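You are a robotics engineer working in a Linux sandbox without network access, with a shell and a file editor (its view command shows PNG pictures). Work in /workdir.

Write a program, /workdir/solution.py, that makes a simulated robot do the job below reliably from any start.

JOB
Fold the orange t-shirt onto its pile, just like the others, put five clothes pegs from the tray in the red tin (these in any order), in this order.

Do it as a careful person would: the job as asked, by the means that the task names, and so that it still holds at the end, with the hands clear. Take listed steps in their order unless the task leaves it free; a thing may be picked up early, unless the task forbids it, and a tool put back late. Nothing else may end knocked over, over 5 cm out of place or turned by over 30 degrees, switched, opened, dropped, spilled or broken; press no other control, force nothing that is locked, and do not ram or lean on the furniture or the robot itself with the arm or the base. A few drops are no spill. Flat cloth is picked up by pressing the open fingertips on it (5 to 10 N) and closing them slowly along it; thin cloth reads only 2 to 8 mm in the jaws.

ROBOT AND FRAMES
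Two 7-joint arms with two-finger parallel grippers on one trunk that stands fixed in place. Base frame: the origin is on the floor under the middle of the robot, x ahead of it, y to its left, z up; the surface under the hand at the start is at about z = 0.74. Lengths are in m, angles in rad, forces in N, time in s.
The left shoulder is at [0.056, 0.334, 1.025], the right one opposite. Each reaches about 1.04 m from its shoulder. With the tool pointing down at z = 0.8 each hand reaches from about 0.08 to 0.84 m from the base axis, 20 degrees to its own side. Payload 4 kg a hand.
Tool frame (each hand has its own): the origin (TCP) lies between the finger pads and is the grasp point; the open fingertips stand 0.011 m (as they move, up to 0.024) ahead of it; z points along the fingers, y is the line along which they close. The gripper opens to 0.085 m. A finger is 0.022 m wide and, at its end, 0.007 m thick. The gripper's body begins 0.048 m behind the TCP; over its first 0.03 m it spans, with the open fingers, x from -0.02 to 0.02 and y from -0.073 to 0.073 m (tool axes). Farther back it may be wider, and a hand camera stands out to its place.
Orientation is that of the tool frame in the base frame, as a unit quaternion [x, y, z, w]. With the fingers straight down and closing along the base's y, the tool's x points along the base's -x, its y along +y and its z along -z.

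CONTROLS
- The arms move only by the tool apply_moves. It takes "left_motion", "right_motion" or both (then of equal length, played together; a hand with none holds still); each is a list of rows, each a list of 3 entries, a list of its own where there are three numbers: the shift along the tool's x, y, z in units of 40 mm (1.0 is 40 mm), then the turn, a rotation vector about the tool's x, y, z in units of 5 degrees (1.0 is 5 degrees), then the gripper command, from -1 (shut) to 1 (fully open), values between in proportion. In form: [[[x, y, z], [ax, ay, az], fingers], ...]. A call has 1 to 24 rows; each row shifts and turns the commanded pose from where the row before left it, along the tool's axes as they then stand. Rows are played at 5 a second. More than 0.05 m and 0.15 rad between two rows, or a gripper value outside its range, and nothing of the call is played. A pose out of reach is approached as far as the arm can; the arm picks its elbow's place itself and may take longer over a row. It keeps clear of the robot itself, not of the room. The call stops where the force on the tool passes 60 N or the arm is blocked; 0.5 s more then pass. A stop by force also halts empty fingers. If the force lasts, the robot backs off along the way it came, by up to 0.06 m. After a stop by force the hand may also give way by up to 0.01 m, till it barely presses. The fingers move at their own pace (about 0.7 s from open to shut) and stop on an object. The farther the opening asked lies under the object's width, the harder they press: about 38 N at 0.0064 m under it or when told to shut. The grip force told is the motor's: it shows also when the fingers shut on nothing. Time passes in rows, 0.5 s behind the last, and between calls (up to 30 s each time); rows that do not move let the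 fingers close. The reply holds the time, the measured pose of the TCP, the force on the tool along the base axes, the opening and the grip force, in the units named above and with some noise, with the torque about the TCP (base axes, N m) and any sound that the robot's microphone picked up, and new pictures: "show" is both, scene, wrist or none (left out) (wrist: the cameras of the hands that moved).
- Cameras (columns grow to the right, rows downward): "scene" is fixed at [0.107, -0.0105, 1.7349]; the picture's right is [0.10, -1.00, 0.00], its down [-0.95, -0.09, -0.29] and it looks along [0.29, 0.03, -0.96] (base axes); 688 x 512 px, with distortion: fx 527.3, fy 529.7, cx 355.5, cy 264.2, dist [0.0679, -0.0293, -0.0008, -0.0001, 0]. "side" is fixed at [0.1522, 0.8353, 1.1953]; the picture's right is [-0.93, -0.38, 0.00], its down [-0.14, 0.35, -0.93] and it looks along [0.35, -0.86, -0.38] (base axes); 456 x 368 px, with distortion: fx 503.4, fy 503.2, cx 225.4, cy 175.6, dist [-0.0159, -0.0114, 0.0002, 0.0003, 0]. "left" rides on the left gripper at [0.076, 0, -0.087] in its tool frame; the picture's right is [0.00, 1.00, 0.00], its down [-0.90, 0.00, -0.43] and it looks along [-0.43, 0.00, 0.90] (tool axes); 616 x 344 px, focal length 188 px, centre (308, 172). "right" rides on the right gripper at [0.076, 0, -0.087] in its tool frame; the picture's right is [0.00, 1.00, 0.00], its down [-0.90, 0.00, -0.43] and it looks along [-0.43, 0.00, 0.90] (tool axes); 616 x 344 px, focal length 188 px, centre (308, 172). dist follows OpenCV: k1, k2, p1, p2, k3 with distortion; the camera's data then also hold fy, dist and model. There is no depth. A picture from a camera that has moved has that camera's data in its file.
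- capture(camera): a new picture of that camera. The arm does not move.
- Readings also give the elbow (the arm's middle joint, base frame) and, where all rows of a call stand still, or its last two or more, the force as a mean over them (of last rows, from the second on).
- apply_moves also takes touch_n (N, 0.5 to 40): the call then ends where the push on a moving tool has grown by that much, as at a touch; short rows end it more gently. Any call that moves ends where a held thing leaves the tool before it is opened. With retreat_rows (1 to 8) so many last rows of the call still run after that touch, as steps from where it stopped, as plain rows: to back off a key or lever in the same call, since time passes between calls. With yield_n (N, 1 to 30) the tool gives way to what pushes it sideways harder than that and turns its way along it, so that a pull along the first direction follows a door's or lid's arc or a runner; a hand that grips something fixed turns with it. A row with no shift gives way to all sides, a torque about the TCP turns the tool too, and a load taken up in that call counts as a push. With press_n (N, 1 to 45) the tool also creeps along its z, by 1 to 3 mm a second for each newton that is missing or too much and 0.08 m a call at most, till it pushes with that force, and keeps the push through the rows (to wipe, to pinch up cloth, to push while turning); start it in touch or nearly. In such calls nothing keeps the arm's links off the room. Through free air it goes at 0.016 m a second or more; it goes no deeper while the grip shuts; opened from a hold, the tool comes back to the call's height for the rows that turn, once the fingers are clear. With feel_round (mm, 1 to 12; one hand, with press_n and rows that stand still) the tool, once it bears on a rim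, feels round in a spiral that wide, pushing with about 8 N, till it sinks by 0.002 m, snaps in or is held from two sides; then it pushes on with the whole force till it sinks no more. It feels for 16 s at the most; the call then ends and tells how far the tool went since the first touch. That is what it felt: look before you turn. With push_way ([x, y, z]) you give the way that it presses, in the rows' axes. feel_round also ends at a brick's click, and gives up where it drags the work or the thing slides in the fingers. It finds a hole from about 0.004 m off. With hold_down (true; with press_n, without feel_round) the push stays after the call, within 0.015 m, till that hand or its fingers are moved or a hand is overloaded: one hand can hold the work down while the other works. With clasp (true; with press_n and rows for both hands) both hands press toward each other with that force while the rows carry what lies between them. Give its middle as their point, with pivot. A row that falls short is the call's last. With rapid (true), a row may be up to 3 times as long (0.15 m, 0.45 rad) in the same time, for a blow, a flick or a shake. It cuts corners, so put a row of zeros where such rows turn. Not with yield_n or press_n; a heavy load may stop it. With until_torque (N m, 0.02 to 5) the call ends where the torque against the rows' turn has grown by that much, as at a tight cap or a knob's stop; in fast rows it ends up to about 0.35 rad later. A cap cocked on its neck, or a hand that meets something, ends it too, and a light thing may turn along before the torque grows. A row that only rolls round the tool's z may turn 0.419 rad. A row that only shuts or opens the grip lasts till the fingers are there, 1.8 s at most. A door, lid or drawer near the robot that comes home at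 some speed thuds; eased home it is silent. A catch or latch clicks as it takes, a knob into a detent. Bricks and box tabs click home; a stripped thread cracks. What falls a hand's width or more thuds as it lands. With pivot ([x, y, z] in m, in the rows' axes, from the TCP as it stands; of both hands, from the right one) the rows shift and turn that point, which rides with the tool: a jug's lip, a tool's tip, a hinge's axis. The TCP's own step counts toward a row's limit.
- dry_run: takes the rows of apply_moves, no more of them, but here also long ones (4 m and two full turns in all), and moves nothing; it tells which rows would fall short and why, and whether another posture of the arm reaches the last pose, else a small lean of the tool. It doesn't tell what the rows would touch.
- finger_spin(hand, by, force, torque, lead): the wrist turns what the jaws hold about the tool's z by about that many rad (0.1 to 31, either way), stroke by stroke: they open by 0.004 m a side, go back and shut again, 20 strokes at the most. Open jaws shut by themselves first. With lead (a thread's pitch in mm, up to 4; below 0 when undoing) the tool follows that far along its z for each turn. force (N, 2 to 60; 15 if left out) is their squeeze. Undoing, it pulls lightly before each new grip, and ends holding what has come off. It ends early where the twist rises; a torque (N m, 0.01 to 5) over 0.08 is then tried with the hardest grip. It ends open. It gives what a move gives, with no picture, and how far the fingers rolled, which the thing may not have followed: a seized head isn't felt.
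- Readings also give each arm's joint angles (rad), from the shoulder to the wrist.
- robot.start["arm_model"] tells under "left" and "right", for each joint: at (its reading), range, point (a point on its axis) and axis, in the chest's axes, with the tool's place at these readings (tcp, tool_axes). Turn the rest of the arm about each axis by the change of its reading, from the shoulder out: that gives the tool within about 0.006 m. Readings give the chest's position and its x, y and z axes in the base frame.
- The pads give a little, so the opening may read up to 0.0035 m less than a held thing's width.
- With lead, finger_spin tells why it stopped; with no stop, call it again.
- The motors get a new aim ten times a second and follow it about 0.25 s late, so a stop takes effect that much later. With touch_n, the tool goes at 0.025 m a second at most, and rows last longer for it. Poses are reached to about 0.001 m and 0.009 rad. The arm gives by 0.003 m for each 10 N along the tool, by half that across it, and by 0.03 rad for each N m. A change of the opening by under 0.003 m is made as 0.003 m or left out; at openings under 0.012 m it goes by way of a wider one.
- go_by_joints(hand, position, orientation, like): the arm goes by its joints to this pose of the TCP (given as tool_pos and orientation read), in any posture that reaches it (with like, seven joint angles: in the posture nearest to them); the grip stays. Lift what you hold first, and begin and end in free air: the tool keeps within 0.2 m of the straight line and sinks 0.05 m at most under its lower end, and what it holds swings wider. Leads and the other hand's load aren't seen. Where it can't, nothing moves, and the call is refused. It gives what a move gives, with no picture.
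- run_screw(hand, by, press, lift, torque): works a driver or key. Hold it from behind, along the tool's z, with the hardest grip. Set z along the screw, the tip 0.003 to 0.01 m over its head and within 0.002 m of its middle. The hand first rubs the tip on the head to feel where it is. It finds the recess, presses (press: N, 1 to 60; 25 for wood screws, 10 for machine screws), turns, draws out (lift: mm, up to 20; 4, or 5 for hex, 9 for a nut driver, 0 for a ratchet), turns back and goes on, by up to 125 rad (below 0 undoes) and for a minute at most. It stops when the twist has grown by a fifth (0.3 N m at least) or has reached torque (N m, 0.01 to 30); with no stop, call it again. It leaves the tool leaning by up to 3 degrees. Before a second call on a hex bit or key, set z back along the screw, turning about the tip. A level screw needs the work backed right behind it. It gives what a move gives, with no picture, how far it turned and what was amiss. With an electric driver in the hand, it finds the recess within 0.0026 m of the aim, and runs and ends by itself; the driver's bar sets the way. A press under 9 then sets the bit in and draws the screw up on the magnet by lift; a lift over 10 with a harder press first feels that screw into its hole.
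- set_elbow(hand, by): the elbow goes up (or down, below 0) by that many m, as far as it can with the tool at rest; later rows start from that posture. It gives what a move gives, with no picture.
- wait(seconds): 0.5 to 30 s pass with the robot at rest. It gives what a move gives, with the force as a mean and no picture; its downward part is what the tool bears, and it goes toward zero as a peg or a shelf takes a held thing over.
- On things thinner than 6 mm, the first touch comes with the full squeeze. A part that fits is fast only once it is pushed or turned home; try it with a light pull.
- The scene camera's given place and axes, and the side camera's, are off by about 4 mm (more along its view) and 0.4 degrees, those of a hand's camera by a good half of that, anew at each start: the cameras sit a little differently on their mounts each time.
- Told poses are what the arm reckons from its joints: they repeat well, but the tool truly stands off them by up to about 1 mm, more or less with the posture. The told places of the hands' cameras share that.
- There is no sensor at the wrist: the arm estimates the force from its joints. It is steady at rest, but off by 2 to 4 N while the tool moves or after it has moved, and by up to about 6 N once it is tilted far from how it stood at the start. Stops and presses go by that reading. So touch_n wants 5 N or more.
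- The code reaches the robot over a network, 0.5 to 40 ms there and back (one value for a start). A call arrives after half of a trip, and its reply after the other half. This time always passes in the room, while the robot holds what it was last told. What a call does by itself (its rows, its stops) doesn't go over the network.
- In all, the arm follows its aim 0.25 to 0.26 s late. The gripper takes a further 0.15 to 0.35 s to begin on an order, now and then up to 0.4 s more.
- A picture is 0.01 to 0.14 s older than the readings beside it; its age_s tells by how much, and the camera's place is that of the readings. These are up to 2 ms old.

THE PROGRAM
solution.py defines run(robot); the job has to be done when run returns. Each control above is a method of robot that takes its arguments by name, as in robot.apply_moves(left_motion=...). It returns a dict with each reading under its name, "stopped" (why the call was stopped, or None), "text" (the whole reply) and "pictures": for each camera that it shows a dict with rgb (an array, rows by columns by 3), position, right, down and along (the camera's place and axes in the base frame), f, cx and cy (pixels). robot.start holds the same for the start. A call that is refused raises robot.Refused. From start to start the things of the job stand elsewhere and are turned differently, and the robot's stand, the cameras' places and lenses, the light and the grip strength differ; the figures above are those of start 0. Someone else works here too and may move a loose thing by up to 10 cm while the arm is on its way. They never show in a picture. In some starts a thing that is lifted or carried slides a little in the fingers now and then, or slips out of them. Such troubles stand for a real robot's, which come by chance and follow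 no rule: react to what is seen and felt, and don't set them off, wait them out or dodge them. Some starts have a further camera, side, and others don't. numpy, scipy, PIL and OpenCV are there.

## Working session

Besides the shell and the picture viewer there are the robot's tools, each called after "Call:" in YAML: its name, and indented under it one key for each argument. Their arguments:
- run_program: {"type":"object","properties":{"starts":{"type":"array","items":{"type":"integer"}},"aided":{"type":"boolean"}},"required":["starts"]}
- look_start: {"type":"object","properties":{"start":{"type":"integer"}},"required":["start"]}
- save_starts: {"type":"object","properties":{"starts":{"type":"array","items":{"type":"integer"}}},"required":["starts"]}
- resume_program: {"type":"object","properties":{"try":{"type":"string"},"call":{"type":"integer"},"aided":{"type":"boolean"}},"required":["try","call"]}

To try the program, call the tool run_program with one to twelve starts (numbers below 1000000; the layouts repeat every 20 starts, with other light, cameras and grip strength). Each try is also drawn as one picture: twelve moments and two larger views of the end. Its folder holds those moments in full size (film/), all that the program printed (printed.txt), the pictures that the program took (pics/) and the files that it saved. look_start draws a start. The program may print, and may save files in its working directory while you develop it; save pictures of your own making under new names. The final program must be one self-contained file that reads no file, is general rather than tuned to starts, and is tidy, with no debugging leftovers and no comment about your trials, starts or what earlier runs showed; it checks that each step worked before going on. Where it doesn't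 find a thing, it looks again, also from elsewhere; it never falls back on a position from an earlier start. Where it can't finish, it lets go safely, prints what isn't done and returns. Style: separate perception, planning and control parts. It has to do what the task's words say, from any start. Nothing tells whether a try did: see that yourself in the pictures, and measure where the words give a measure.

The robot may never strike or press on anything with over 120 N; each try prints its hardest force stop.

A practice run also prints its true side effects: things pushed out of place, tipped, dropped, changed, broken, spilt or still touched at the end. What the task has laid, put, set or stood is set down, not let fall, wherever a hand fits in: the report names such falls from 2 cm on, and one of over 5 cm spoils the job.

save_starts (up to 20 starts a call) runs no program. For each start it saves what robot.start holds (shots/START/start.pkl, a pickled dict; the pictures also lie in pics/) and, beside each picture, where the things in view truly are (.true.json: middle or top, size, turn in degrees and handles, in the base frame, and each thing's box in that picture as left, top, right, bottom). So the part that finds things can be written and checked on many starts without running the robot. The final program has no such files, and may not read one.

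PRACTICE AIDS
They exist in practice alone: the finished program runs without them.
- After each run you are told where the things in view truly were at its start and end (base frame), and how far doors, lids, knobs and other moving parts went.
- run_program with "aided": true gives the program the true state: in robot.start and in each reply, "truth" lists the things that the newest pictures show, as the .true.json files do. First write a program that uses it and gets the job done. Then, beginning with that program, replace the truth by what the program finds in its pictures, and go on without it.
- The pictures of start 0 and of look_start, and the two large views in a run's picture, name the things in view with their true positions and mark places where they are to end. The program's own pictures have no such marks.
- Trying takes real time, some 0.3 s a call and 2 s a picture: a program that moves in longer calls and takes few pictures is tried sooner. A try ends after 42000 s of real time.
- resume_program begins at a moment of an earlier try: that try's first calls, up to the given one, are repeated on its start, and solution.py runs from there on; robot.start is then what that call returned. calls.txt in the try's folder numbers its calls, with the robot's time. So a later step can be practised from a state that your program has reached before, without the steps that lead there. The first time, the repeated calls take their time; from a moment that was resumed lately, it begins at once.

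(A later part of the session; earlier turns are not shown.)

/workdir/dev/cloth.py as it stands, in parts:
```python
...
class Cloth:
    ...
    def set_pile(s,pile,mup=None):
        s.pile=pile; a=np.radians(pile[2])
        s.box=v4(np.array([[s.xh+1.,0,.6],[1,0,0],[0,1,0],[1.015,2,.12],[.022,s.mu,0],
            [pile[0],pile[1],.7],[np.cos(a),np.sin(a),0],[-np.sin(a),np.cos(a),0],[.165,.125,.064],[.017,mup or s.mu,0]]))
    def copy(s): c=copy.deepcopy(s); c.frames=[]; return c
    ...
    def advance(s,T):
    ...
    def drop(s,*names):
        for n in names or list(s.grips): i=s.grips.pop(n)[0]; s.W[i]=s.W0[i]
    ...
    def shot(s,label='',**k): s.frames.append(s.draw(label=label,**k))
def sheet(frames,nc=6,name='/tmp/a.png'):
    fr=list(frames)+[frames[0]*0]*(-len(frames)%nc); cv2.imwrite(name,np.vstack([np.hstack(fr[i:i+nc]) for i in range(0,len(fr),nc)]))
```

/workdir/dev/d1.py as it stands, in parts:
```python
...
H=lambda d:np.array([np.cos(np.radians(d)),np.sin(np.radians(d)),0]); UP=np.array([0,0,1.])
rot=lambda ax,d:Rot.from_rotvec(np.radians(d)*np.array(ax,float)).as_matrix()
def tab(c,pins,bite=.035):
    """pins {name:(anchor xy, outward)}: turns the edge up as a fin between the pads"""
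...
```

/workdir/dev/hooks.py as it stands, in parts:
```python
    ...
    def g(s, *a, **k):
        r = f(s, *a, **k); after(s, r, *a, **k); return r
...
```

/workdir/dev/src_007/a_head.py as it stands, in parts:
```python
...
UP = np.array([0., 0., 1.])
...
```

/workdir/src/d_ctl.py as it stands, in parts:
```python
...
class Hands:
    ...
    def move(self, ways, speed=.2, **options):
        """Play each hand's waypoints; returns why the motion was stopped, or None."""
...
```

View /tmp/a.jpg

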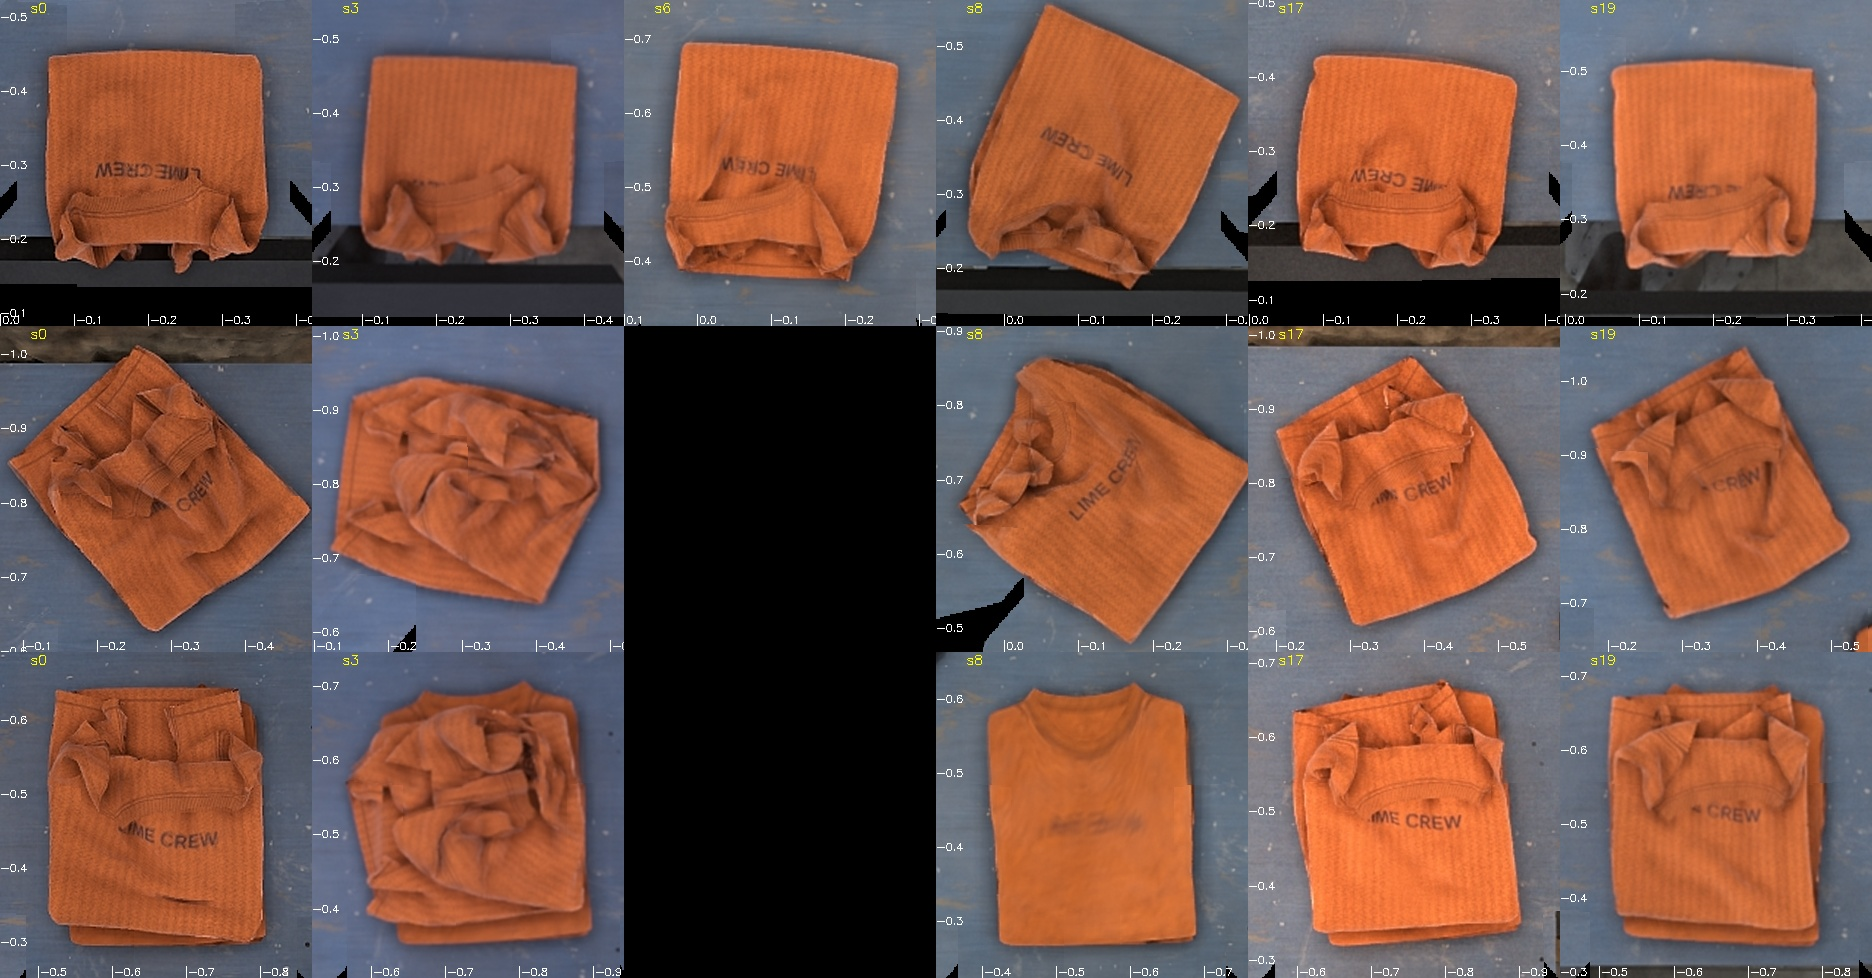

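```bash
cd /workdir && cat dev/e4.py; head -c 1500 dev/cloth.py; for f in dev/c6.py dev/c7.py dev/c8.py dev/c9.py dev/c10.py dev/c11.py; do echo "## $f"; cat $f; done
```

```text
VAR = {  # keyed by the left hand's start y
 .3552: dict(w=.04, a=.046, mode='press', n=8),
 .3112: dict(w=.025, a=.032, mode='press', n=6),
 .2169: dict(w=.05, a=.035, mode='press', n=10),
 .2370: dict(w=.04, a=.046, mode='pos', n=8),
 .2641: dict(w=.04, a=.028, mode='both', n=8),
 .3424: dict(w=.04, a=.028, mode='pos', n=5),
}
def low(R, w): return -R[2, 2] * (finger_length(w) - TIP) + .011 * abs(R[2, 0])
def run(robot):
    v = VAR[min(VAR, key=lambda k: abs(k - robot.start['left_tool_pos'][1]))]; log(v)
    b = Bot(robot); Z = .74
    sh = [t for t in robot.start['truth'] if t['name'] == 'orange t-shirt'][0]
    xh = sh['own_corners'][0][0]; yc = sh['neck'][1]; hw = .135; w = v['w']
    b.by_joints('right', [.55, -.3, 1.05], tool_axes(0, 15)); b.by_joints('left', [.45, .15, 1.0], tool_axes(-90, 0))
    sg = 1
    G = {'left': (np.array([xh + v['a'], yc + sg * .234, Z]), -90, -heading(0)),
         'right': (np.array([xh + .53, yc + sg * .377, Z]) - heading(sg * 92) * (v['a'] + .006), sg * 20, heading(sg * 110))}
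    R = {h: tool_axes(f, b.kin[h].lean_for(p, f)) for h, (p, f, o) in G.items()}
    at = lambda h, ww, z: G[h][0] + G[h][2] * ww / 2 + UP * (z + low(R[h], ww))
    b.through({h: [(at(h, w, .1), R[h], w), (at(h, w, .014),)] for h in HANDS}, tag='over')
    ws = list(np.linspace(w, 0, v['n'] + 1)[1:])
    def closing(h, n0=0):
        p = b.tip(h)
        return [(p, R[h], w)] * n0 + [(p + at(h, x, 0) - at(h, w, 0), R[h], x) for x in ws + [0]]
    for h in HANDS: b.go(h, at(h, w, -.01), touch_n=5, tag='touch')
    if v['mode'] == 'press':
        for h in HANDS: b.play({h: closing(h, 2)}, press_n=7, push_way=(R[h].T @ -UP).tolist(), tag='pinch')
    elif v['mode'] == 'both': b.play({h: closing(h, 2) for h in HANDS}, press_n=7, tag='pinch')
    else: b.play({h: [(p - UP * .001, Q, x) for p, Q, x in closing(h)] for h in HANDS}, tag='pinch')
    b.snap('pinch', HANDS)
    ways = {}
    for h in HANDS:
        p = G[h][0]; r = sg * (p[1] - yc) - hw; ways[h] = []
        for k in range(1, 9):
            a = np.pi * k / 8
            tip = np.array([p[0], yc + sg * (hw + r * np.cos(a)), Z + .005 + .6 * r * np.sin(a) + .015 * k / 8])
            ways[h].append((tip, b.kin[h].reaching(tip, R[h])))
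    b.through({h: x[:4] for h, x in ways.items()}, speed=.15, tag='up'); b.snap('mid', HANDS + ('side', 'scene'))
    b.through({h: x[4:] for h, x in ways.items()}, speed=.15, tag='down'); b.snap('down', HANDS + ('side', 'scene'))
    b.through({h: [(None, None, .03), (b.tip(h) + UP * .01,), (b.tip(h) + UP * .02,), (b.tip(h) + UP * .1,)] for h in HANDS}, tag='free')
    b.through({'left': [(np.array([.35, .1, 1.05]), tool_axes(-70, 10), .085)], 'right': [(np.array([.62, yc - .05, 1.1]), tool_axes(0, 20), .085)]}, tag='look')
    b.snap('end', HANDS + ('side', 'scene'))
    b.last = robot.wait(seconds=1); b.note('wait'); b.last = robot.wait(seconds=1); b.note('wait')
import numpy as np, cv2, copy, sys
sys.path.insert(0,'/workdir/dev')
from jit import jit
from scipy.spatial import Delaunay
from scipy.spatial.transform import Rotation as Rot
@jit
def broad(X:'V',X0:'V',T:'I',n:'i',m:'i',head:'I',nxt:'I',cen:'V',rad:'F',cell:'f',reach:'f',P:'I',cap:'i',skip:'f'):
    for i in range(32768): head[i]=-1
    for t in range(m):
        c=(X[T[3*t]]+X[T[3*t+1]]+X[T[3*t+2]])/3.; cen[t]=c; g=c/cell
        h=(floor(g.x)&63)*512+(floor(g.y)&63)*8+(floor(g.z)&7); nxt[t]=head[h]; head[h]=t
    k=0
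    for i in range(n):
        p=X[i]; g=p/cell; a=floor(g.x); b=floor(g.y); e=floor(g.z)
        for ia in range(a-1,a+2):
            for ib in range(b-1,b+2):
                for ie in range(e-1,e+2):
                    t=head[(ia&63)*512+(ib&63)*8+(ie&7)]
                    while t>=0:
                        d=p-cen[t]; r=rad[t]+reach
                        if dot(d,d)<r*r and k<cap:
                            d0=X0[i]-(X0[T[3*t]]+X0[T[3*t+1]]+X0[T[3*t+2]])/3.
                            if dot(d0,d0)>skip*skip:
                                nn=cross(X[T[3*t+1]]-X[T[3*t]],X[T[3*t+2]]-X[T[3*t]]); q=dot(nn,d)
                                if q*q<reach*reach*dot(nn,nn):
                                    P[2*k]=i; P[2*k+1]=t; k+=1
                        t=nxt[t]
    return k
@jit
def narrow(X:'V',T:'I',P:'I',n:'i',reach:'f',CI:'I',CB:'F',CN:'V',cap:'i',side:'F',cen:'V',rad:'F',m:'i',nrm:'V'):
    for t in range(m):
        a=X[T[3*t]]; b=X[T[3*t+1## dev/c6.py
from c5 import *
def hitch(xF,yc,px,py,pyaw,L,R,S,end=.155):
    a=np.radians(pyaw); ax=np.array([np.cos(a),np.sin(a)]); left=np.array([-ax[1],ax[0]])
    e=np.array([px,py])+ax*(L-end); c2=e+ax*S+left*R; c1=np.array([max(c2[0],xF-L),yc-R])
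    d=c2-c1; h=np.arctan2(d[1],d[0]); out=[]
    hd=lambda t:np.array([np.cos(t),np.sin(t)])
    for t in np.linspace(0,h,5): out.append((c1+R*hd(t+np.pi/2)+L*hd(t),t))
    for t in np.linspace(h,a-np.pi,5): out.append((c2+R*hd(t+np.pi/2)+L*hd(t),t))
    out.append((e-ax*L,a-np.pi)); return out
def job(a):
    D,z,L,R,S=a
    c=pickle.load(open(f'packet_{D}.pkl','rb')); px,py,_=c.pile
    xF=c.X[abs(c.X[:,1]+.2)<.02,0].max()-.02; p=c.grab('r',np.array([xF,-.2]),r=.018)
    W=[(np.r_[q,z],rz(t)) for q,t in hitch(xF,-.2,px,py,0,L,R,S)]; W[-1][0][2]=.80
    c.move({'r':[p+[0,0,.03]]+W[:6]}); c.shot(span=.9,ctr=(.6,-.5,.8)); c.move({'r':W[6:-1]}); c.shot(span=.6,ctr=(px,py,.8)); c.shot(az=130,el=25,span=.6); c.move({'r':W[-1:]})
    c.drop(); c.advance(.5); c.shot(span=.6,ctr=(px,py,.8),label=str(a)); c.shot(az=130,el=25,span=.6)
    return c.frames
if __name__=='__main__':
  with Pool(2) as p:
    sheet(sum(p.map(job,eval(sys.argv[1])),[]),5)
## dev/c7.py
from c5 import *
hd=lambda t:np.array([np.cos(t),np.sin(t)])
def job(a):
    D,lift,turn,ang=a
    c=pickle.load(open(f'packet_{D}.pkl','rb')); px,py,_=c.pile
    P=np.array([px,py]); end=P+[-.155,-.115]; h1=np.radians(-ang); d=hd(h1)
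    entry=end-d*.44
    if turn:
        s=c.X[:,:2]@hd(.7); q=c.X[np.argmax(s),:2]-hd(.7)*.025; p=c.grab('r',q,r=.018)
        ctr=c.X[:,:2].mean(0); L=np.linalg.norm(q-ctr)*1.25; h0=np.arctan2(*(q-ctr)[::-1]); ax0=q-L*hd(h0); ax1=entry-L*d
        W=[]
        m=np.arctan2(*(ax1-ax0)[::-1])
        for t in np.linspace(h0,m,3): W.append((np.r_[ax0+(L+.01)*hd(t),.755+lift],rz(t-h0)))
        for t in np.linspace(m,h1,7): W.append((np.r_[ax1+(L)*hd(t),.755+lift],rz(t-h0)))
        c.move({'r':W}); 
    else:
        place(c,0,0,180); s=c.X[:,:2]@hd(.7); q=c.X[np.argmin(s),:2]+hd(.7)*.025; c.X[:,:2]+=entry-d*.03-q; p=c.grab('r',entry-d*.03,r=.018)
    c.shot(span=.9,ctr=(.7,-.45,.8))
    c.move({'r':[np.r_[entry,.795+lift],np.r_[entry+d*.22,.795+lift]]}); c.shot(span=.6,ctr=(px+.1,py+.1,.8)); c.shot(az=40,el=25,span=.6); c.move({'r':[np.r_[end,.795]]})
    c.drop(); c.advance(.5); c.shot(span=.6,ctr=(px,py,.8),label=str(a)); c.shot(az=130,el=25,span=.6)
    return c.frames
if __name__=='__main__':
  with Pool(2) as p:
    sheet(sum(p.map(job,eval(sys.argv[1])),[]),5)
## dev/c8.py
from c5 import *
hd=lambda t:np.array([np.cos(t),np.sin(t)])
def corner(c,deg,inset=.025):
    d=hd(np.radians(deg)); return c.X[np.argmax(c.X[:,:2]@d),:2]-d*inset
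def arc(p0,end,L,h1=np.radians(-142),n=10):
    """axle on a circular arc that ends with heading h1; returns hitch points and headings"""
    a1=end-L*hd(h1); best=None
    for h0 in np.radians(np.arange(-150,-30,.5)):
        a0=p0-L*hd(h0); d=a1-a0; e=abs(np.arctan2(d[1],d[0])-(h0+h1)/2)
        if best is None or e<best[0]: best=(e,h0,a0,np.linalg.norm(d))
    _,h0,a0,ch=best; out=[]
    for f in np.linspace(0,1,n+1):
        t=h0+(h1-h0)*f; dh=h1-h0
        out.append((a0+ch*(np.sin(dh*f/2)/np.sin(dh/2))*hd((h0+t)/2)+L*hd(t),t))
    return out
def job(a):
    D,x0,y0,L,lift=a
    c=pickle.load(open(f'packet_{D}.pkl','rb')); px,py,_=c.pile
    end=np.array([px-.155,py-.115]); W=arc(np.array([px+x0,py+y0]),end,L); h0=W[0][1]
    place(c,0,0,180); q=corner(c,-140); c.X[:,:2]-=q; c.X[:,:3]=c.X[:,:3]@rz(h0+np.radians(142)).T; c.X[:,:2]+=W[0][0]
    p=c.grab('r',W[0][0],r=.018); c.shot(span=.9,ctr=(.6,-.45,.8),label='%.0f'%np.degrees(h0))
    W=[(np.r_[q,.795+lift*(k<8)],rz(t-h0)) for k,(q,t) in enumerate(W)]
    c.move({'r':W[:6]}); c.shot(span=.6,ctr=(px+.1,py+.1,.8)); c.shot(az=90,el=25,span=.6); c.move({'r':W[6:]})
    c.drop(); c.advance(.5); c.shot(span=.6,ctr=(px,py,.8),label=str(a)); c.shot(az=130,el=25,span=.6)
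    return c.frames
if __name__=='__main__':
  with Pool(2) as p:
    sheet(sum(p.map(job,eval(sys.argv[1])),[]),5)
## dev/c9.py
from c8 import *
def hemfold(c,hk=.7,n=8,uf=.345):
    ways={}
    for h,sg in (('l',1),('r',-1)):
        p=c.grab(h,np.array([c.xh+.02,c.yc+sg*.115])); r=uf-.02
        ways[h]=[([c.xh+uf-r*np.cos(np.pi*k/n),p[1],.745+hk*r*np.sin(np.pi*k/n)+.03*k/n],ry(1.5*k/n)) for k in range(1,n+1)]
    c.move(ways); c.drop(); c.advance(.4)
def mk2(D):
    c=pickle.load(open(f'strip_{D}.pkl','rb')); hemfold(c); pickle.dump(c.copy(),open(f'hem_{D}.pkl','wb'))
def rot(ax,a): return Rot.from_rotvec(np.r_[ax,0]*a).as_matrix()
def job(a):
    D,kind,z,back=a
    c=pickle.load(open(f'{kind}_{D}.pkl','rb')); px,py,_=c.pile
    end=np.array([px-.155,py-.115]); h1=np.radians(-142); d=hd(h1); entry=end-d*.42
    if kind=='packet':
        q=corner(c,40); p=c.grab('r',q,r=.018); h0=np.radians(38); ctr=c.X[:,:2].mean(0)
        tilt=lambda h,a: rot(hd(h-np.pi/2),a)
        top=q-hd(h0)*.1
        c.move({'r':[(np.r_[q,.85],tilt(h0,.5)),(np.r_[top,z],tilt(h0,1.))]})
        c.shot(az=90,el=10,span=.6)
        c.move({'r':[(np.r_[top+(entry-d*back-top)*f,z],rz(-np.pi*f)@tilt(h0,1.)) for f in (.33,.66,1)]})
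        Rend=rz(-np.pi)
    c.shot(az=90,el=10,span=.6)
    c.move({'r':[(np.r_[entry+d*.02,.82],Rend)]}); c.shot(span=.7,ctr=(px+.3,py+.2,.8))
    c.move({'r':[np.r_[entry+d*.08,.795],np.r_[end,.795]]})
    c.drop(); c.advance(.5); c.shot(span=.6,ctr=(px,py,.8),label=str(a)); c.shot(az=130,el=25,span=.6)
    return c.frames
if __name__=='__main__':
  with Pool(2) as p:
    p.map(mk2,[2e-5,7e-6])
    sheet(sum(p.map(job,eval(sys.argv[1])),[]),5)
## dev/c10.py
from c9 import *
def job(a):
    D,kind,par=a
    if kind=='spin':
        c=pickle.load(open(f'packet_{D}.pkl','rb')); c.set_pile((.4,-1.5,0)); c.shot(span=.6)
        ang,z=par
        A=c.grab('r',corner(c,ang),r=.018); B=c.grab('l',corner(c,ang+180),r=.018); m=(A+B)/2
        def W(p,fs): return [(m*[1,1,0]+rz(-np.pi*f)@(p-m)+[.12*f,0,z],rz(-np.pi*f)) for f in fs]
        c.move({'r':W(A,np.arange(0,7)/12),'l':W(B,np.arange(0,7)/12)}); c.shot(span=.6); c.shot(span=.6,az=90,el=25)
        c.move({'r':W(A,np.arange(7,13)/12),'l':W(B,np.arange(7,13)/12)})
    else:
        c=pickle.load(open(f'hem_{D}.pkl','rb')); c.set_pile((.4,-1.5,0)); c.shot(span=.6)
        x0=c.X[:,0].min(); ps={}
        for h,x in (('l',x0+.03),('r',x0+.30)): ps[h]=c.grab(h,np.array([x,c.X[abs(c.X[:,0]-x)<.02,1].max()-.02]),r=.018)
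        W={h:[(p*[1,1,0]+[0,y,.75+z],rx(t)) for y,z,t in par] for h,p in ps.items()}; n=len(par)//2
        c.move({h:w[:n] for h,w in W.items()}); c.shot(span=.6,az=0,el=10);c.shot(span=.6,az=90,el=25); c.move({h:w[n:] for h,w in W.items()})
    c.drop(); c.advance(.5); c.shot(span=.6,label=str(a)); c.shot(az=130,el=25,span=.6)
    return c.frames
roll=[(-.03,.05,.5),(-.12,.1,1),(-.25,.12,1.5),(-.38,.12,1.5),(-.46,.08,1.5),(-.51,.025,1.5)]
hang=[(0,.1,.5),(-.02,.2,1),(-.03,.25,1.5),(-.13,.22,1.5),(-.24,.13,1.5),(-.31,.025,1.5)]
if __name__=='__main__':
  with Pool(2) as p:
    sheet(sum(p.map(job,eval(sys.argv[1])),[]),5)
## dev/c11.py
from c9 import *
SH=np.array([.06,.33])
def job(a):
    D,pile,yc,steer,rmax=a
    c=pickle.load(open(f'packet_{D}.pkl','rb')); c.set_pile(pile); c.X[:,1]+=yc+.2; c.Xb=None; px,py,pyaw=pile
    A=c.grab('r',corner(c,40),r=.018); B=c.grab('l',corner(c,220),r=.018); m=(A+B)[:2]/2; l=np.linalg.norm((A-B)[:2])/2; t0=np.arctan2(*(A-B)[1::-1])
    Q=rz(np.radians(pyaw))[:2,:2]; P=np.array([px,py]); end=P+Q@[-.157,-.117]; E=P+Q@[.19,.135-steer]; t1=t0-np.pi+np.radians(pyaw)
    te=t1
    while np.linalg.norm(E-2*l*hd(te)-SH)>rmax: te+=.01
    ce=E-l*hd(te); W={'l':[],'r':[]}
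    for f in np.arange(0,13)/12:
        t=t0+(te-t0)*f; g=np.array([np.sin(f*np.pi/2),f*f]); ctr=m+(ce-m)*g
        W['r'].append((np.r_[ctr+l*hd(t),.757+.04*np.clip((f-.6)/.25,0,1)],rz(t-t0))); W['l'].append((np.r_[ctr-l*hd(t),.757],rz(t-t0)))
    c.move({h:w[:7] for h,w in W.items()}); c.shot(span=.9,ctr=(.65,-.45,.8)); c.move({h:w[7:] for h,w in W.items()}); c.drop('l'); c.shot(span=.9,ctr=(.65,-.45,.8),label='%.0f'%np.degrees(te-t1))
    mid=(E+end)/2+np.array([.6,-.8])*steer/2
    c.move({'r':[(np.r_[mid,.795],rz(t1-t0+.3*(te-t1)))]}); c.shot(span=.6,ctr=(px+.1,py+.1,.8)); c.move({'r':[(np.r_[end,.795],rz(t1-t0))]})
    c.drop(); c.advance(.5); c.shot(span=.6,ctr=(px,py,.8),label=str(a)); c.shot(az=130,el=25,span=.6)
    return c.frames
if __name__=='__main__':
  with Pool(2) as p:
    sheet(sum(p.map(job,eval(sys.argv[1])),[]),5)
```

```bash
cd /workdir && tail -c +1501 dev/cloth.py
```

```text
]]; c=X[T[3*t+2]]; cen[t]=(a+b+c)/3.
        nn=cross(b-a,c-a); nrm[t]=nn/sqrt(dot(nn,nn)+1e-30)
    k=0
    for j in range(n):
        i=P[2*j]; t=P[2*j+1]; p=X[i]; d=p-cen[t]; nn=nrm[t]; q=dot(d,nn)
        if abs(q)>reach or dot(d,d)-q*q>(rad[t]+.002)*(rad[t]+.002):
            side[j]=0.
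            continue
        a=X[T[3*t]]; e1=X[T[3*t+1]]-a; e2=X[T[3*t+2]]-a; d=p-a
        a11=dot(e1,e1); a12=dot(e1,e2); a22=dot(e2,e2); b1=dot(d,e1); b2=dot(d,e2); det=1./(a11*a22-a12*a12+1e-30)
        u=(a22*b1-a12*b2)*det; v=(a11*b2-a12*b1)*det; w=1.-u-v
        if min(u,min(v,w))<-.12 or k>=cap:
            side[j]=0.
            continue
        sg=side[j]
        if abs(sg)<.5 or q*sg<-.001:
            sg=1.
            if q<0.: sg=-1.
        side[j]=sg
        u=max(u,0.); v=max(v,0.); w=max(w,0.); z=1./(u+v+w)
        CI[4*k]=i; CI[4*k+1]=T[3*t]; CI[4*k+2]=T[3*t+1]; CI[4*k+3]=T[3*t+2]
        CB[3*k]=w*z; CB[3*k+1]=u*z; CB[3*k+2]=v*z; CN[k]=nn*sg; k+=1
    return k
@jit
def steps(X:'V',Xp:'V',Vv:'V',A:'V',W:'F',n:'i',E:'I',L:'F',ne:'i',H:'I',K:'F',nh:'i',CI:'I',CB:'F',CN:'V',nc:'i',
          ns:'i',dt:'f',al:'f',alc:'f',th:'f',mu:'f',muc:'f',damp:'f',visc:'f',box:'V',mup:'f',edge:'f',Lp:'V'):
    for i in range(n): A[i]=vec(0,0,0)
    for h in range(nh):
        a=H[4*h]; b=H[4*h+1]; c=H[4*h+2]; d=H[4*h+3]; ka=K[4*h]; kb=K[4*h+1]; kc=K[4*h+2]; kd=K[4*h+3]
        s=X[a]*ka+X[b]*kb+X[c]*kc+X[d]*kd+(Vv[a]*ka+Vv[b]*kb+Vv[c]*kc+Vv[d]*kd)*visc
        A[a]-=s*ka; A[b]-=s*kb; A[c]-=s*kc; A[d]-=s*kd
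    for it in range(ns):
        for i in range(n):
            v=Vv[i]
            if W[i]>0.: v=v*(1.-damp*dt)+(A[i]*W[i]+vec(0,0,-9.81))*dt
            Xp[i]=X[i]; X[i]+=v*dt
        for e in range(ne):
            a=E[2*e]; b=E[2*e+1]; p=X[a]-X[b]; l=sqrt(dot(p,p)+1e-20); g=l-L[e]; wa=W[a]; wb=W[b]
            q=al+(alc-al)*min(1.,max(0.,-g*1e9))
            p=p*((g+.5*dot(p-Xp[a]+Xp[b],p)/l)/(l*(1.5*(wa+wb)+q))); X[a]-=p*wa; X[b]+=p*wb
        for k in range(nc):
            i=CI[4*k]; a=CI[4*k+1]; b=CI[4*k+2]; c=CI[4*k+3]; ka=CB[3*k]; kb=CB[3*k+1]; kc=CB[3*k+2]; nn=CN[k]
            p=X[i]-X[a]*ka-X[b]*kb-X[c]*kc; g=th-dot(p,nn)
            if g>0.:
                dv=dot(p-Xp[i]+Xp[a]*ka+Xp[b]*kb+Xp[c]*kc,nn)
                g=max(0.,min(g*.5,min(g*.05,.00002)-dv*.7))
                ws=max(W[i]+W[a]*ka*ka+W[b]*kb*kb+W[c]*kc*kc,14000.)
                p=p-Xp[i]+Xp[a]*ka+Xp[b]*kb+Xp[c]*kc; p=p-nn*dot(p,nn); l=sqrt(dot(p,p)+1e-30)
                p=(nn*g-p*min(1.,muc*g/l))/ws
                X[i]+=p*W[i]; X[a]-=p*(W[a]*ka); X[b]-=p*(W[b]*kb); X[c]-=p*(W[c]*kc)
        for i in range(n):
            x=X[i]
            if W[i]>0.:
                for o in range(2):
                    p=x-box[5*o]; lx=dot(p,box[5*o+1])*vec(1,0,0)+dot(p,box[5*o+2])*vec(0,1,0)+p*vec(0,0,1)
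                    p=lx-max(min(lx,box[5*o+3]),-box[5*o+3]); l=dot(p,p); r=box[5*o+4].x
                    if l<r*r:
                        l=sqrt(l+1e-30); nn=(p.x*box[5*o+1]+p.y*box[5*o+2]+p*vec(0,0,1))/l; g=min(r-l,.0003)
                        p=x-Xp[i]; p=p-nn*dot(p,nn); l=sqrt(dot(p,p)+1e-30)
                        x=x+nn*g-p*min(1.,box[5*o+4].y*g/l)
                X[i]=x
            Vv[i]=(x-Xp[i])/dt
    return 0
HALF=[(0,0),(0,.249),(.413,.249),(.395,.295),(.53,.377),(.642,.21),(.685,.09),(.70,.077),(.685,.045),(.68,0)]
OUT=np.array(HALF+[(u,-v) for u,v in HALF[-2:0:-1]])
def v4(a): return np.ascontiguousarray(np.c_[a,np.zeros(len(a))])
class Cloth:
    def __init__(s,xh=.233,yc=-.1,h=.015,D=2e-5,mu=.6,muc=.5,rho=.35,k=200,kc=40,th=.0035,damp=1.5,pile=(.446,-.543,3),mup=None):
        s.__dict__.update(locals()); del s.__dict__['s']
        B=np.vstack([np.linspace(a,b,max(1,int(round(np.linalg.norm(b-a)/h))),endpoint=False) for a,b in zip(OUT,np.roll(OUT,-1,0))])
        poly=OUT.astype('f4'); inside=lambda p:cv2.pointPolygonTest(poly,(float(p[0]),float(p[1])),True)
        G=[((i+.5*(j%2))*h,j*h*.866) for j in range(-50,51) for i in range(90)]
        U=np.vstack([B,[p for p in G if inside(p)>.55*h]]); T=Delaunay(U).simplices
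        cr=lambda a,b:a[...,0]*b[...,1]-a[...,1]*b[...,0]
        ar=cr(U[T[:,1]]-U[T[:,0]],U[T[:,2]]-U[T[:,0]])/2; ok=np.array([inside(U[t].mean(0))>1e-4 for t in T])&(abs(ar)>1e-7); T=T[ok]; ar=abs(ar[ok])
        s.U=U; s.T=np.ascontiguousarray(T,'i8'); s.nb=len(B); n=len(U)
        m=np.zeros(n); np.add.at(m,T.ravel(),np.repeat(ar,3)/3*rho); m=np.maximum(m,.6*np.median(m)); s.W0=1/m; s.W=s.W0.copy()
        ed={}
        for t in T:
            for i in range(3): ed.setdefault(tuple(sorted((t[i],t[(i+1)%3]))),[]).append(t[(i+2)%3])
        E=np.array(list(ed)); E=E[np.random.RandomState(0).permutation(len(E))]; s.E=np.ascontiguousarray(E,'i8'); s.L=np.linalg.norm(U[E[:,0]]-U[E[:,1]],axis=1)
        H=[];K=[]; cot=lambda a,b:a@b/abs(cr(a,b))
        for (a,b),o in ed.items():
            if len(o)<2: continue
            c,d=o; e0=U[b]-U[a]; c01,c02,c03,c04=cot(e0,U[c]-U[a]),cot(e0,U[d]-U[a]),cot(-e0,U[c]-U[b]),cot(-e0,U[d]-U[b])
            A=(abs(cr(e0,U[c]-U[a]))+abs(cr(e0,U[d]-U[a])))/2
            kk=np.array([c03+c04,c01+c02,-c01-c03,-c02-c04])*np.sqrt(1/A); kk*=min(1,4/h/np.linalg.norm(kk))
            H.append((a,b,c,d)); K.append(kk*np.sqrt(D))
        s.H=np.array(H,'i8'); s.K=np.array(K)
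        s.X0=v4(np.c_[U,np.zeros(n)]); s.X=v4(np.c_[U[:,0]+xh,U[:,1]+yc,np.full(n,.742)]); s.V=s.X*0
        s.rad=np.linalg.norm(U[T]-U[T].mean(1)[:,None],axis=2).max(1)
        s.set_pile(pile,mup); s.grips={}; s.t=0; s.Xb=None; s.np=0; s.P=np.zeros(0,'i8'); s.side=np.zeros(0); s.frames=[]
    def set_pile(s,pile,mup=None):
        s.pile=pile; a=np.radians(pile[2])
        s.box=v4(np.array([[s.xh+1.,0,.6],[1,0,0],[0,1,0],[1.015,2,.12],[.022,s.mu,0],
            [pile[0],pile[1],.7],[np.cos(a),np.sin(a),0],[-np.sin(a),np.cos(a),0],[.165,.125,.064],[.017,mup or s.mu,0]]))
    def copy(s): c=copy.deepcopy(s); c.frames=[]; return c
    _b={}
    def advance(s,T):
        b=Cloth._b; n=len(s.X); m=len(s.T); cap=200000
        if b.get('n')!=n: b.update(n=n,head=np.zeros(32768,'i8'),nxt=np.zeros(m,'i8'),cen=np.zeros((m,4)),nrm=np.zeros((m,4)),P=np.zeros(2*cap,'i8'),CI=np.zeros(4*cap,'i8'),CB=np.zeros(3*cap),CN=np.zeros((cap,4)),Xp=s.X*0,A=s.X*0)
        dt=.0005; ns=3; mar=.006
        for _ in range(int(round(T/dt/ns))):
            if s.Xb is None or np.abs(s.X-s.Xb).max()>mar*.6:
                k=broad(s.X,s.X0,s.T,n,m,b['head'],b['nxt'],b['cen'],s.rad,s.h*.8+s.th+mar,s.th+mar,b['P'],cap,1.2*s.h)
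                P=b['P'][:2*k].copy(); side=np.zeros(k); live=s.side!=0
                if live.any() and k:
                    _,i,j=np.intersect1d((s.P[::2]*m+s.P[1::2])[live],P[::2]*m+P[1::2],return_indices=True); side[j]=s.side[live][i]
                s.P,s.side,s.np,s.Xb=P,side,k,s.X.copy()
            nc=narrow(s.X,s.T,s.P,s.np,s.th+.001,b['CI'],b['CB'],b['CN'],cap,s.side,b['cen'],s.rad,m,b['nrm'])
            steps(s.X,b['Xp'],s.V,b['A'],s.W,n,s.E,s.L,len(s.E),s.H,s.K,len(s.H),b['CI'],b['CB'],b['CN'],nc,ns,dt,1/s.k/dt**2,1/s.kc/dt**2,s.th,s.mu,s.muc,s.damp,.0015,s.box,0.,0.,s.X)
        s.t+=T
    def at(s,u,v): return s.X[np.argmin(np.linalg.norm(s.U-[u,v],axis=1)),:3].copy()
    def grab(s,name,xy,r=.014,idx=None,squash=1.):
        if idx is None: idx=np.nonzero(np.linalg.norm(s.X[:,:2]-np.array(xy)[:2],axis=1)<r)[0]
        p=np.r_[xy[:2],s.X[idx,2].mean()]; s.grips[name]=[idx,s.X[idx,:3]-p,p,np.eye(3)]; s.W[idx]=0; return p
    def drop(s,*names):
        for n in names or list(s.grips): i=s.grips.pop(n)[0]; s.W[i]=s.W0[i]
    def move(s,ways,speed=.15,T=None):
        """ways {name:[(pos, R or None),...]}"""
        for i in range(len(next(iter(ways.values())))):
            seg={}
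            for h,w in ways.items():
                p,R=(w[i] if isinstance(w[i],tuple) else (w[i],None)); g=s.grips[h]
                seg[h]=(g[2],np.array(p,float),g[3],Rot.from_matrix((g[3] if R is None else R)@g[3].T).as_rotvec())
            t=T or max(max(np.linalg.norm(b-a)/speed,np.linalg.norm(r)/(5*speed)) for a,b,_,r in seg.values()); n=max(1,int(round(t/.03)))
            for k in range(1,n+1):
                for h,(a,b,R,r) in seg.items():
                    g=s.grips[h]; g[2]=a+(b-a)*k/n; g[3]=Rot.from_rotvec(r*k/n).as_matrix()@R
                    s.V[g[0],:3]=(g[2]+g[1]@g[3].T-s.X[g[0],:3])/.03
                s.advance(.03)
        for g in s.grips.values(): s.V[g[0]]=0
    def draw(s,az=0,el=90,size=300,span=.9,ctr=None,label=''):
        X=s.X[:,:3]; ctr=(X.min(0)+X.max(0))/2 if ctr is None else np.array(ctr); a,e=np.radians([az,el])
        f=np.array([np.cos(a)*np.cos(e),np.sin(a)*np.cos(e),-np.sin(e)]); r=np.array([np.sin(a),-np.cos(a),0]); d=np.cross(f,r)
        pr=lambda P:np.round((np.stack([(P-ctr)@r,(P-ctr)@d],-1)/span+.5)*size*16).astype('i4')
        im=np.full((size,size,3),(120,90,70),'u1'); c,ax,ay=s.box[5,:3],s.box[6,:3],s.box[7,:3]
        cs=pr(np.array([c+ax*i*.18+ay*j*.14+[0,0,.08] for i,j in((1,1),(1,-1),(-1,-1),(-1,1))])); cv2.fillConvexPoly(im,cs,(90,150,90),16,4)
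        Tr=X[s.T]; N=np.cross(Tr[:,1]-Tr[:,0],Tr[:,2]-Tr[:,0]); N/=np.linalg.norm(N,axis=1)[:,None]+1e-12; back=N@f<0
        li=-f+.8*r*.7-.5*d; li/=np.linalg.norm(li); sh=.3+.7*np.clip(np.where(back,1,-1)*(N@li),0,1)
        Uc=s.U[s.T].mean(1); col=np.where(back[:,None],[120,220,250],[50,130,255]).astype(float)
        col[(s.T<s.nb).sum(1)>=2]*=.7; col[np.hypot(Uc[:,0]-.72,Uc[:,1])<.095]*=[1,.5,.9]
        P=pr(Tr)
        for t in np.argsort(-(Tr.mean(1)@f)): cv2.fillConvexPoly(im,P[t],(col[t]*sh[t]*1.15).clip(0,255).tolist(),8,4)
        if el>80: cv2.polylines(im,[cs],True,(0,255,0),1,16,4)
        for g in s.grips.values(): cv2.circle(im,tuple(pr(g[2]).tolist()),48,(0,0,0),-1,16,4)
        cv2.putText(im,label,(3,12),0,.4,(255,255,255)); return im
    def shot(s,label='',**k): s.frames.append(s.draw(label=label,**k))
def sheet(frames,nc=6,name='/tmp/a.png'):
    fr=list(frames)+[frames[0]*0]*(-len(frames)%nc); cv2.imwrite(name,np.vstack([np.hstack(fr[i:i+nc]) for i in range(0,len(fr),nc)]))
```

```bash
cd /workdir/dev; for f in c5.py d1.py d3.py d6.py d7.py; do echo "## $f"; cat $f; done; ls /tmp/*.pkl 2>/dev/null
```

```text
## c5.py
from c2 import *
from multiprocessing import Pool
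def mk(D):
    c=Cloth(D=D,xh=.233,yc=-.2,pile=(.473,-.662,0),th=.004)
    side(c,1,hk=.6); side(c,-1,hk=.6); pickle.dump(c.copy(),open(f'strip_{D}.pkl','wb')); half(c,hk=.85); pickle.dump(c.copy(),open(f'packet_{D}.pkl','wb'))
    return c.frames[-3:]
def place(c,x,y,deg):
    m=(c.X[:,:2].min(0)+c.X[:,:2].max(0))/2; R=rz(np.radians(deg))
    c.X[:,:3]=(c.X[:,:3]-np.r_[m,0])@R.T+[x,y,0]; c.V[:]=0; c.Xb=None
def job(a):
    D,mode=a
    c=pickle.load(open(f'packet_{D}.pkl','rb')); px,py,_=c.pile
    if mode=='side':
        place(c,px,py+.36,180); p=c.grab('r',np.array([px,c.X[abs(c.X[:,0]-px)<.02,1].min()+.02]),r=.018)
        c.move({'r':[p+[0,-.02,.1],[px,py+.03,.85]]}); c.shot(az=130,el=30,span=.6); c.move({'r':[[px,py-.115,.80]]})
    elif mode=='F':
        place(c,px+.17,py+.40,-90); p=c.grab('r',np.array([px+.17,c.X[:,1].min()+.02]),r=.018)
        c.move({'r':[p+[0.,-.02,.12],([px+.22,py-.05,.88],rz(-.4)),([px+.1,py-.07,.88],rz(-1.2))]}); c.shot(az=130,el=30,span=.6); c.move({'r':[([px-.05,py-.03,.86],rz(-1.57)),[px-.155,py,.80]]})
    elif mode=='corner':
        place(c,px+.25,py+.36,180); p=c.grab('r',c.X[:,:2].min(0)+.025,r=.018); q=np.array([px-.15,py-.11,.8])
        c.move({'r':[p+[-.01,-.01,.08],(p+q)/2+[0,0,.08]]}); c.shot(az=130,el=30,span=.6); c.move({'r':[q]})
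    c.drop(); c.advance(.5); c.shot(span=.6,label=str(a)); c.shot(az=130,el=25,span=.6)
    return c.frames
if __name__=='__main__':
  with Pool(2) as p:
    A=p.map(mk,[2e-5,7e-6]); B=p.map(job,[(D,m) for m in('side','F','corner') for D in(2e-5,7e-6)])
    sheet(sum(A+B,[]))
## d1.py
import sys,pickle,numpy as np,os
from cloth import *
from multiprocessing import Pool
H=lambda d:np.array([np.cos(np.radians(d)),np.sin(np.radians(d)),0]); UP=np.array([0,0,1.])
rot=lambda ax,d:Rot.from_rotvec(np.radians(d)*np.array(ax,float)).as_matrix()
def tab(c,pins,bite=.035):
    """pins {name:(anchor xy, outward)}: turns the edge up as a fin between the pads"""
    W={}
    for n,(a,o) in pins.items():
        a=np.r_[a[:2],.742]; d=c.X[:,:3]-a; s=d@H(o); t=d@H(o+90)
        idx=np.nonzero((abs(t)<.0135)&(s>.006)&(s<.034))[0]; assert len(idx),n
        p=c.grab(n,a+H(o)*.006,idx=idx); g=c.grips[n]; W[n]=[(p,np.eye(3)),(np.r_[(a+H(o)*.002)[:2],p[2]+.003],rot(H(o+90),-85))]
    c.move(W,T=.5); c.advance(.2)
    for n in pins:
        g=c.grips[n]; g[1]=c.X[g[0],:3]-g[2]; g[3]=np.eye(3)
def arch(a,b,h,n=8): return [a+(b-a)*(1-np.cos(t))/2+UP*h*np.sin(t) for t in np.linspace(0,np.pi,n+1)[1:]]
def side(c,sg,yaw=0,hw=.137,hemv=.234,out=180):
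    xh,yc=c.xh,c.yc; hem=np.array([xh+.035,yc+sg*hemv,.742]); cuff=np.array([xh+.53,yc+sg*.377,.742])-H(sg*92)*.041
    tab(c,{'h':(hem,out*sg),'s':(cuff,sg*110)}); W={}
    for n,a,sl,z in(('h',hem,.022,.76),('s',cuff,.01,.76 if sg>0 else .774)):
        line=yc+sg*(hw+sl); p=c.grips[n][2]; P=arch(p,np.array([p[0],2*line-a[1],z]),.6*abs(a[1]-line))
        W[n]=[(q,rot(UP,sg*yaw*(i+1)/8*(n=='h'))) for i,q in enumerate(P)]
    c.move(W,speed=.17); c.advance(.3); c.drop(); c.advance(1.)
def mk(a):
    D,yaw=a; c=Cloth(D=D,xh=.233,yc=-.2,th=.004,pile=(.473,-.862,3)); side(c,1,yaw); side(c,-1,yaw)
    pickle.dump(c,open('/tmp/strip_%g_%d.pkl'%a,'wb')); X=c.X
    return [c.draw(span=.8,label='%g %d z%.3f w%.3f'%(D,yaw,X[:,2].max(),np.ptp(X[:,1]))),c.draw(span=.4,el=35,ctr=(.3,-.2,.76))]
if __name__=='__main__':
    with Pool(2) as p: r=p.map(mk,[(D,y) for D in(1.2e-5,2.5e-5) for y in(0,90,-90)],1)
    sheet(sum(r,[]),6)
## d3.py
from d1 import *
def cross(c,theta,yaw,pitch=25,up=.058,top=.365,high=.27,fy=(0,1)):
    X=c.X; xt=X[:,0].max(); yc=(X[:,1].max()+X[:,1].min())/2; hw=.132
    if theta==90: A={sg:np.array([xt-up,yc+sg*(hw-.035),.742]) for sg in(1,-1)}
    elif theta==0: A={sg:np.array([xt-.02-.035,yc+sg*(hw-.025),.742]) for sg in(1,-1)}
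    else: A={sg:np.array([xt-.03,yc+sg*hw,.742])-H(sg*theta)*.045 for sg in(1,-1)}
    tab(c,{sg:(A[sg],sg*theta) for sg in A}); W={}; n=16
    for sg in A:
        p=c.grips[sg][2]; line=xt-top-.02; P=arch(p,np.array([2*line-p[0]+.035,p[1],.772]),high,n)
        W[sg]=[(q,rot(UP,-sg*yaw*np.interp((i+1)/n,fy,(0,1)))@rot([0,1,0],pitch*min(1,(i+1)/n*2))) for i,q in enumerate(P)]
    c.move({k:w[:9] for k,w in W.items()},speed=.17); c.shot(span=.6,az=-70,el=15)
    c.move({k:w[9:] for k,w in W.items()},speed=.17); c.advance(.3); c.shot(span=.5,az=-40,el=40); c.drop(); c.advance(1.)
def one(a):
    D,th,yaw=a; c=pickle.load(open('/tmp/strip_%g_0.pkl'%D,'rb')); c.xh=0; c.set_pile(c.pile); cross(c,th,yaw); X=c.X
    c.shot(span=.5,label='th%d yaw%d z%.3f L%.3f'%(th,yaw,X[:,2].max(),np.ptp(X[:,0]))); return c.frames
if __name__=='__main__':
    with Pool(2) as p: r=p.map(one,[(1.2e-5,*v) for v in((90,0),(90,60),(90,120),(90,180),(45,0),(45,45),(45,90),(0,0))],1)
    sheet([cv2.resize(f,(250,250),interpolation=cv2.INTER_AREA) for f in sum(r,[])],6)
## d6.py
from d1 import *
def packet(D):
    f='/tmp/pack_%g.pkl'%D
    if not os.path.exists(f):
        c=pickle.load(open('/tmp/strip_%g_0.pkl'%D,'rb')); c.xh=-.2; c.set_pile((.473,-1.862,3)); xt=c.X[:,0].max(); W={}
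        p=c.grab('a',(xt-.03,-.2),idx=np.nonzero(c.X[:,0]>xt-.06)[0])
        P=arch(p,np.array([2*(xt-.36)-p[0]+.035,-.2,.765]),.25,16)
        c.move({'a':[(q,rot([0,1,0],-180*(i+1)/16)) for i,q in enumerate(P)]},speed=.25); c.drop(); c.advance(1); c.frames=[]; pickle.dump(c,open(f,'wb'))
    return pickle.load(open(f,'rb'))
def place(c,x,y):
    c.X[:,0]+=x-(c.X[:,0].max()+c.X[:,0].min())/2; c.X[:,1]+=y-(c.X[:,1].max()+c.X[:,1].min())/2; c.Xb=None; c.ref=c.X[:,:2].copy()
def fit(c):
    a=c.ref-c.ref.mean(0); b=c.X[:,:2]-c.X[:,:2].mean(0); t=np.arctan2((a[:,0]*b[:,1]-a[:,1]*b[:,0]).sum(),(a*b).sum()); R=rot(UP,np.degrees(t))[:2,:2]
    mid=(c.ref.max(0)+c.ref.min(0))/2
    return (np.degrees(t)-30)%360-330,np.linalg.norm(b-a@R.T,axis=1).max(),c.X[:,:2].mean(0)+R@(mid-c.ref.mean(0))
def lead(c,sg=1):
    X=c.X; a=np.array([X[:,0].max()-.04,(X[:,1].max()+X[:,1].min())/2+sg*.112,.742]); tab(c,{'r':(a,0)}); return c.grips['r'][2].copy()
def one(a):
    D,kind,al=a; c=packet(D); place(c,.40,-.2); p=lead(c); p[2]=.757; th=0; L=.27; d0=np.degrees(np.arctan2(p[1]+.2,p[0]-.4)); out=[]
    if kind=='replay':
        P=np.array([(.456,-.085,0),(.59,-.15,-25),(.697,-.244,-51),(.755,-.35,-81),(.76,-.447,-111),(.72,-.51,-141),(.661,-.53,-162)])
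        for i,q in enumerate(P[1:]):
            c.move({'r':[(p+np.r_[q[:2]-P[0,:2],0],rot(UP,q[2]))]},speed=.17)
            if i%2: f=fit(c); c.shot(span=.9,ctr=(.6,-.35,.8),label='%s %.0f err %.3f'%(kind,f[0],f[1]))
        return c.frames
    for k in range(3):
        W=[]
        for i in range(6): 
            ds=np.radians(9)*L/np.sin(np.radians(al)); p=p+H(d0+th-4.5-al)*ds; th-=9; W.append((p,rot(UP,th-kind*min(1,-th/30))))
        c.move({'r':W},speed=.15); f=fit(c); c.shot(span=.9,ctr=(.6,-.35,.8),label='al%d lead%d %.0f/%d err %.3f'%(al,kind,f[0],th,f[1]))
    return c.frames
if __name__=='__main__':
    D=2.5e-5; packet(D)
    with Pool(2) as p: r=p.map(one,[(D,'replay',0),(D,0,45),(D,0,60),(D,20,60),(D,0,75),(D,20,75)],1)
    sheet([cv2.resize(f,(260,260),interpolation=cv2.INTER_AREA) for f in sum(r,[])],6)
## d7.py
from d6 import *
def one(a):
    D,w,az,off=a; c=packet(D); place(c,.5,-.2); m=np.array([.5+off,-.2,.742])
    d=c.X[:,:3]-m; idx=np.nonzero((abs(abs(d@H(az))-w/2)<.009)&(abs(d@H(az+90))<.014))[0]; p=c.grab('r',m,idx=idx)
    g=c.grips['r']; g[1][:,2]*=.6; p[2]=.742+(p[2]-.742)*.7
    for k in range(3):
        c.move({'r':[(p+[.04*(k*4+i+1)/3*1.5,0,0],rot(UP,-15*(k*4+i+1))) for i in range(4)]},speed=.12)
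        if k==2: c.drop(); c.advance(.7)
        f=fit(c); c.shot(span=.55,label='D%g w%.3f %d %.2f: %.0f err %.3f'%(D*1e5,w,az,off,f[0],f[1]))
    return c.frames
if __name__=='__main__':
    packet(1.2e-5)
    with Pool(2) as p: r=p.map(one,[(D,*v) for v in((.092,0,0),(.092,90,0),(.092,0,.04)) for D in(1.2e-5,2.5e-5)],1)
    sheet([cv2.resize(f,(260,260),interpolation=cv2.INTER_AREA) for f in sum(r,[])],6)
/tmp/pack_1.2e-05.pkl
/tmp/pack_2.5e-05.pkl
/tmp/strip_1.2e-05_-90.pkl
/tmp/strip_1.2e-05_0.pkl
/tmp/strip_1.2e-05_90.pkl
/tmp/strip_2.5e-05_-90.pkl
/tmp/strip_2.5e-05_0.pkl
/tmp/strip_2.5e-05_90.pkl
/tmp/strip_c_0.pkl
/tmp/strip_c_120.pkl
/tmp/strip_c_60.pkl
```

```bash
cd /workdir/dev && cat > f1.py <<'EOF'
from d1 import *
def hemfold(c,lift=.24,top=.365,v=.105,drawn=.11):
    X=c.X; x0=X[:,0].min(); xt=X[:,0].max(); yc=(X[:,1].max()+X[:,1].min())/2
    tab(c,{sg:(np.array([x0+.035,yc+sg*v,.742]),180) for sg in(1,-1)}); W={}
    edge=xt-drawn-top; end=edge+(xt-x0-top-.015)-.035
    for sg in(1,-1):
        p=c.grips[sg][2]
        W[sg]=[np.array([p[0],p[1],.742+lift])]+[np.array([edge+(end-edge)*np.sin(a),p[1],.772+(lift-.02)*np.cos(a)]) for a in np.linspace(0,np.pi/2,7)]
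    c.move(W,speed=.17); c.advance(.2); c.shot(span=.5,az=-40,el=40); c.drop(); c.advance(.8)
def flip(c,theta,h=.39,v=.105,far=.36):
    X=c.X; x0=X[:,0].min(); yc=(X[:,1].max()+X[:,1].min())/2
    tab(c,{sg:(np.array([x0+.035,yc+sg*v,.742]),180) for sg in(1,-1)})
    m=np.array([x0+.035,yc,.742]); T=m+[.2,.1,0]
    at=lambda q,t:{sg:(q+H(t+90)*sg*v,rot(UP,t)) for sg in(1,-1)}
    def go(L,**k): L=[at(*l) for l in L]; c.move({sg:[l[sg] for l in L] for sg in(1,-1)},**k)
    go([(m+UP*.03,0),(m+[.1,0,.25],0),(m+[.2,0,h],0)],speed=.17); c.shot(span=.6,az=-60,el=15)
    go([(m+[.2,.1*f,h],theta*f) for f in(.25,.5,.75,1)],speed=.15); c.advance(.3); c.shot(span=.6,az=theta,el=5);  c.shot(span=.6,az=theta+90,el=5)
    go([(T+H(theta)*far*np.sin(a)+UP*(.02+(h-.02)*np.cos(a)*(1-.15*np.sin(2*a))),theta) for a in np.linspace(0,np.pi/2,7)[1:]],speed=.17)
    c.drop(); c.advance(.8)
def one(a):
    D,th=a; f='/tmp/hem_%g.pkl'%D
    c=pickle.load(open('/tmp/strip_%g_0.pkl'%D,'rb')); c.frames=[]; c.set_pile((.473,-1.862,3)); hemfold(c); X=c.X
    c.shot(span=.5,label='z%.3f L%.3f x0 %.3f'%(X[:,2].max(),np.ptp(X[:,0]),X[:,0].min())); pickle.dump(c.copy(),open(f,'wb')); flip(c,th); X=c.X
    c.shot(span=.5,label='z%.3f L%.3f W%.3f'%(X[:,2].max(),np.ptp(X[:,:3]@H(th)),np.ptp(X[:,:3]@H(th+90)))); pickle.dump(c.copy(),open('/tmp/flip_%g.pkl'%D,'wb')); return c.frames
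if __name__=='__main__':
    with Pool(2) as p: r=p.map(one,[(D,-75) for D in(1.2e-5,2.5e-5)],1)
    sheet(sum(r,[]),6)
EOF
time python3 f1.py
```

```text
real	0m25.029s
user	0m47.334s
sys	0m0.639s
```

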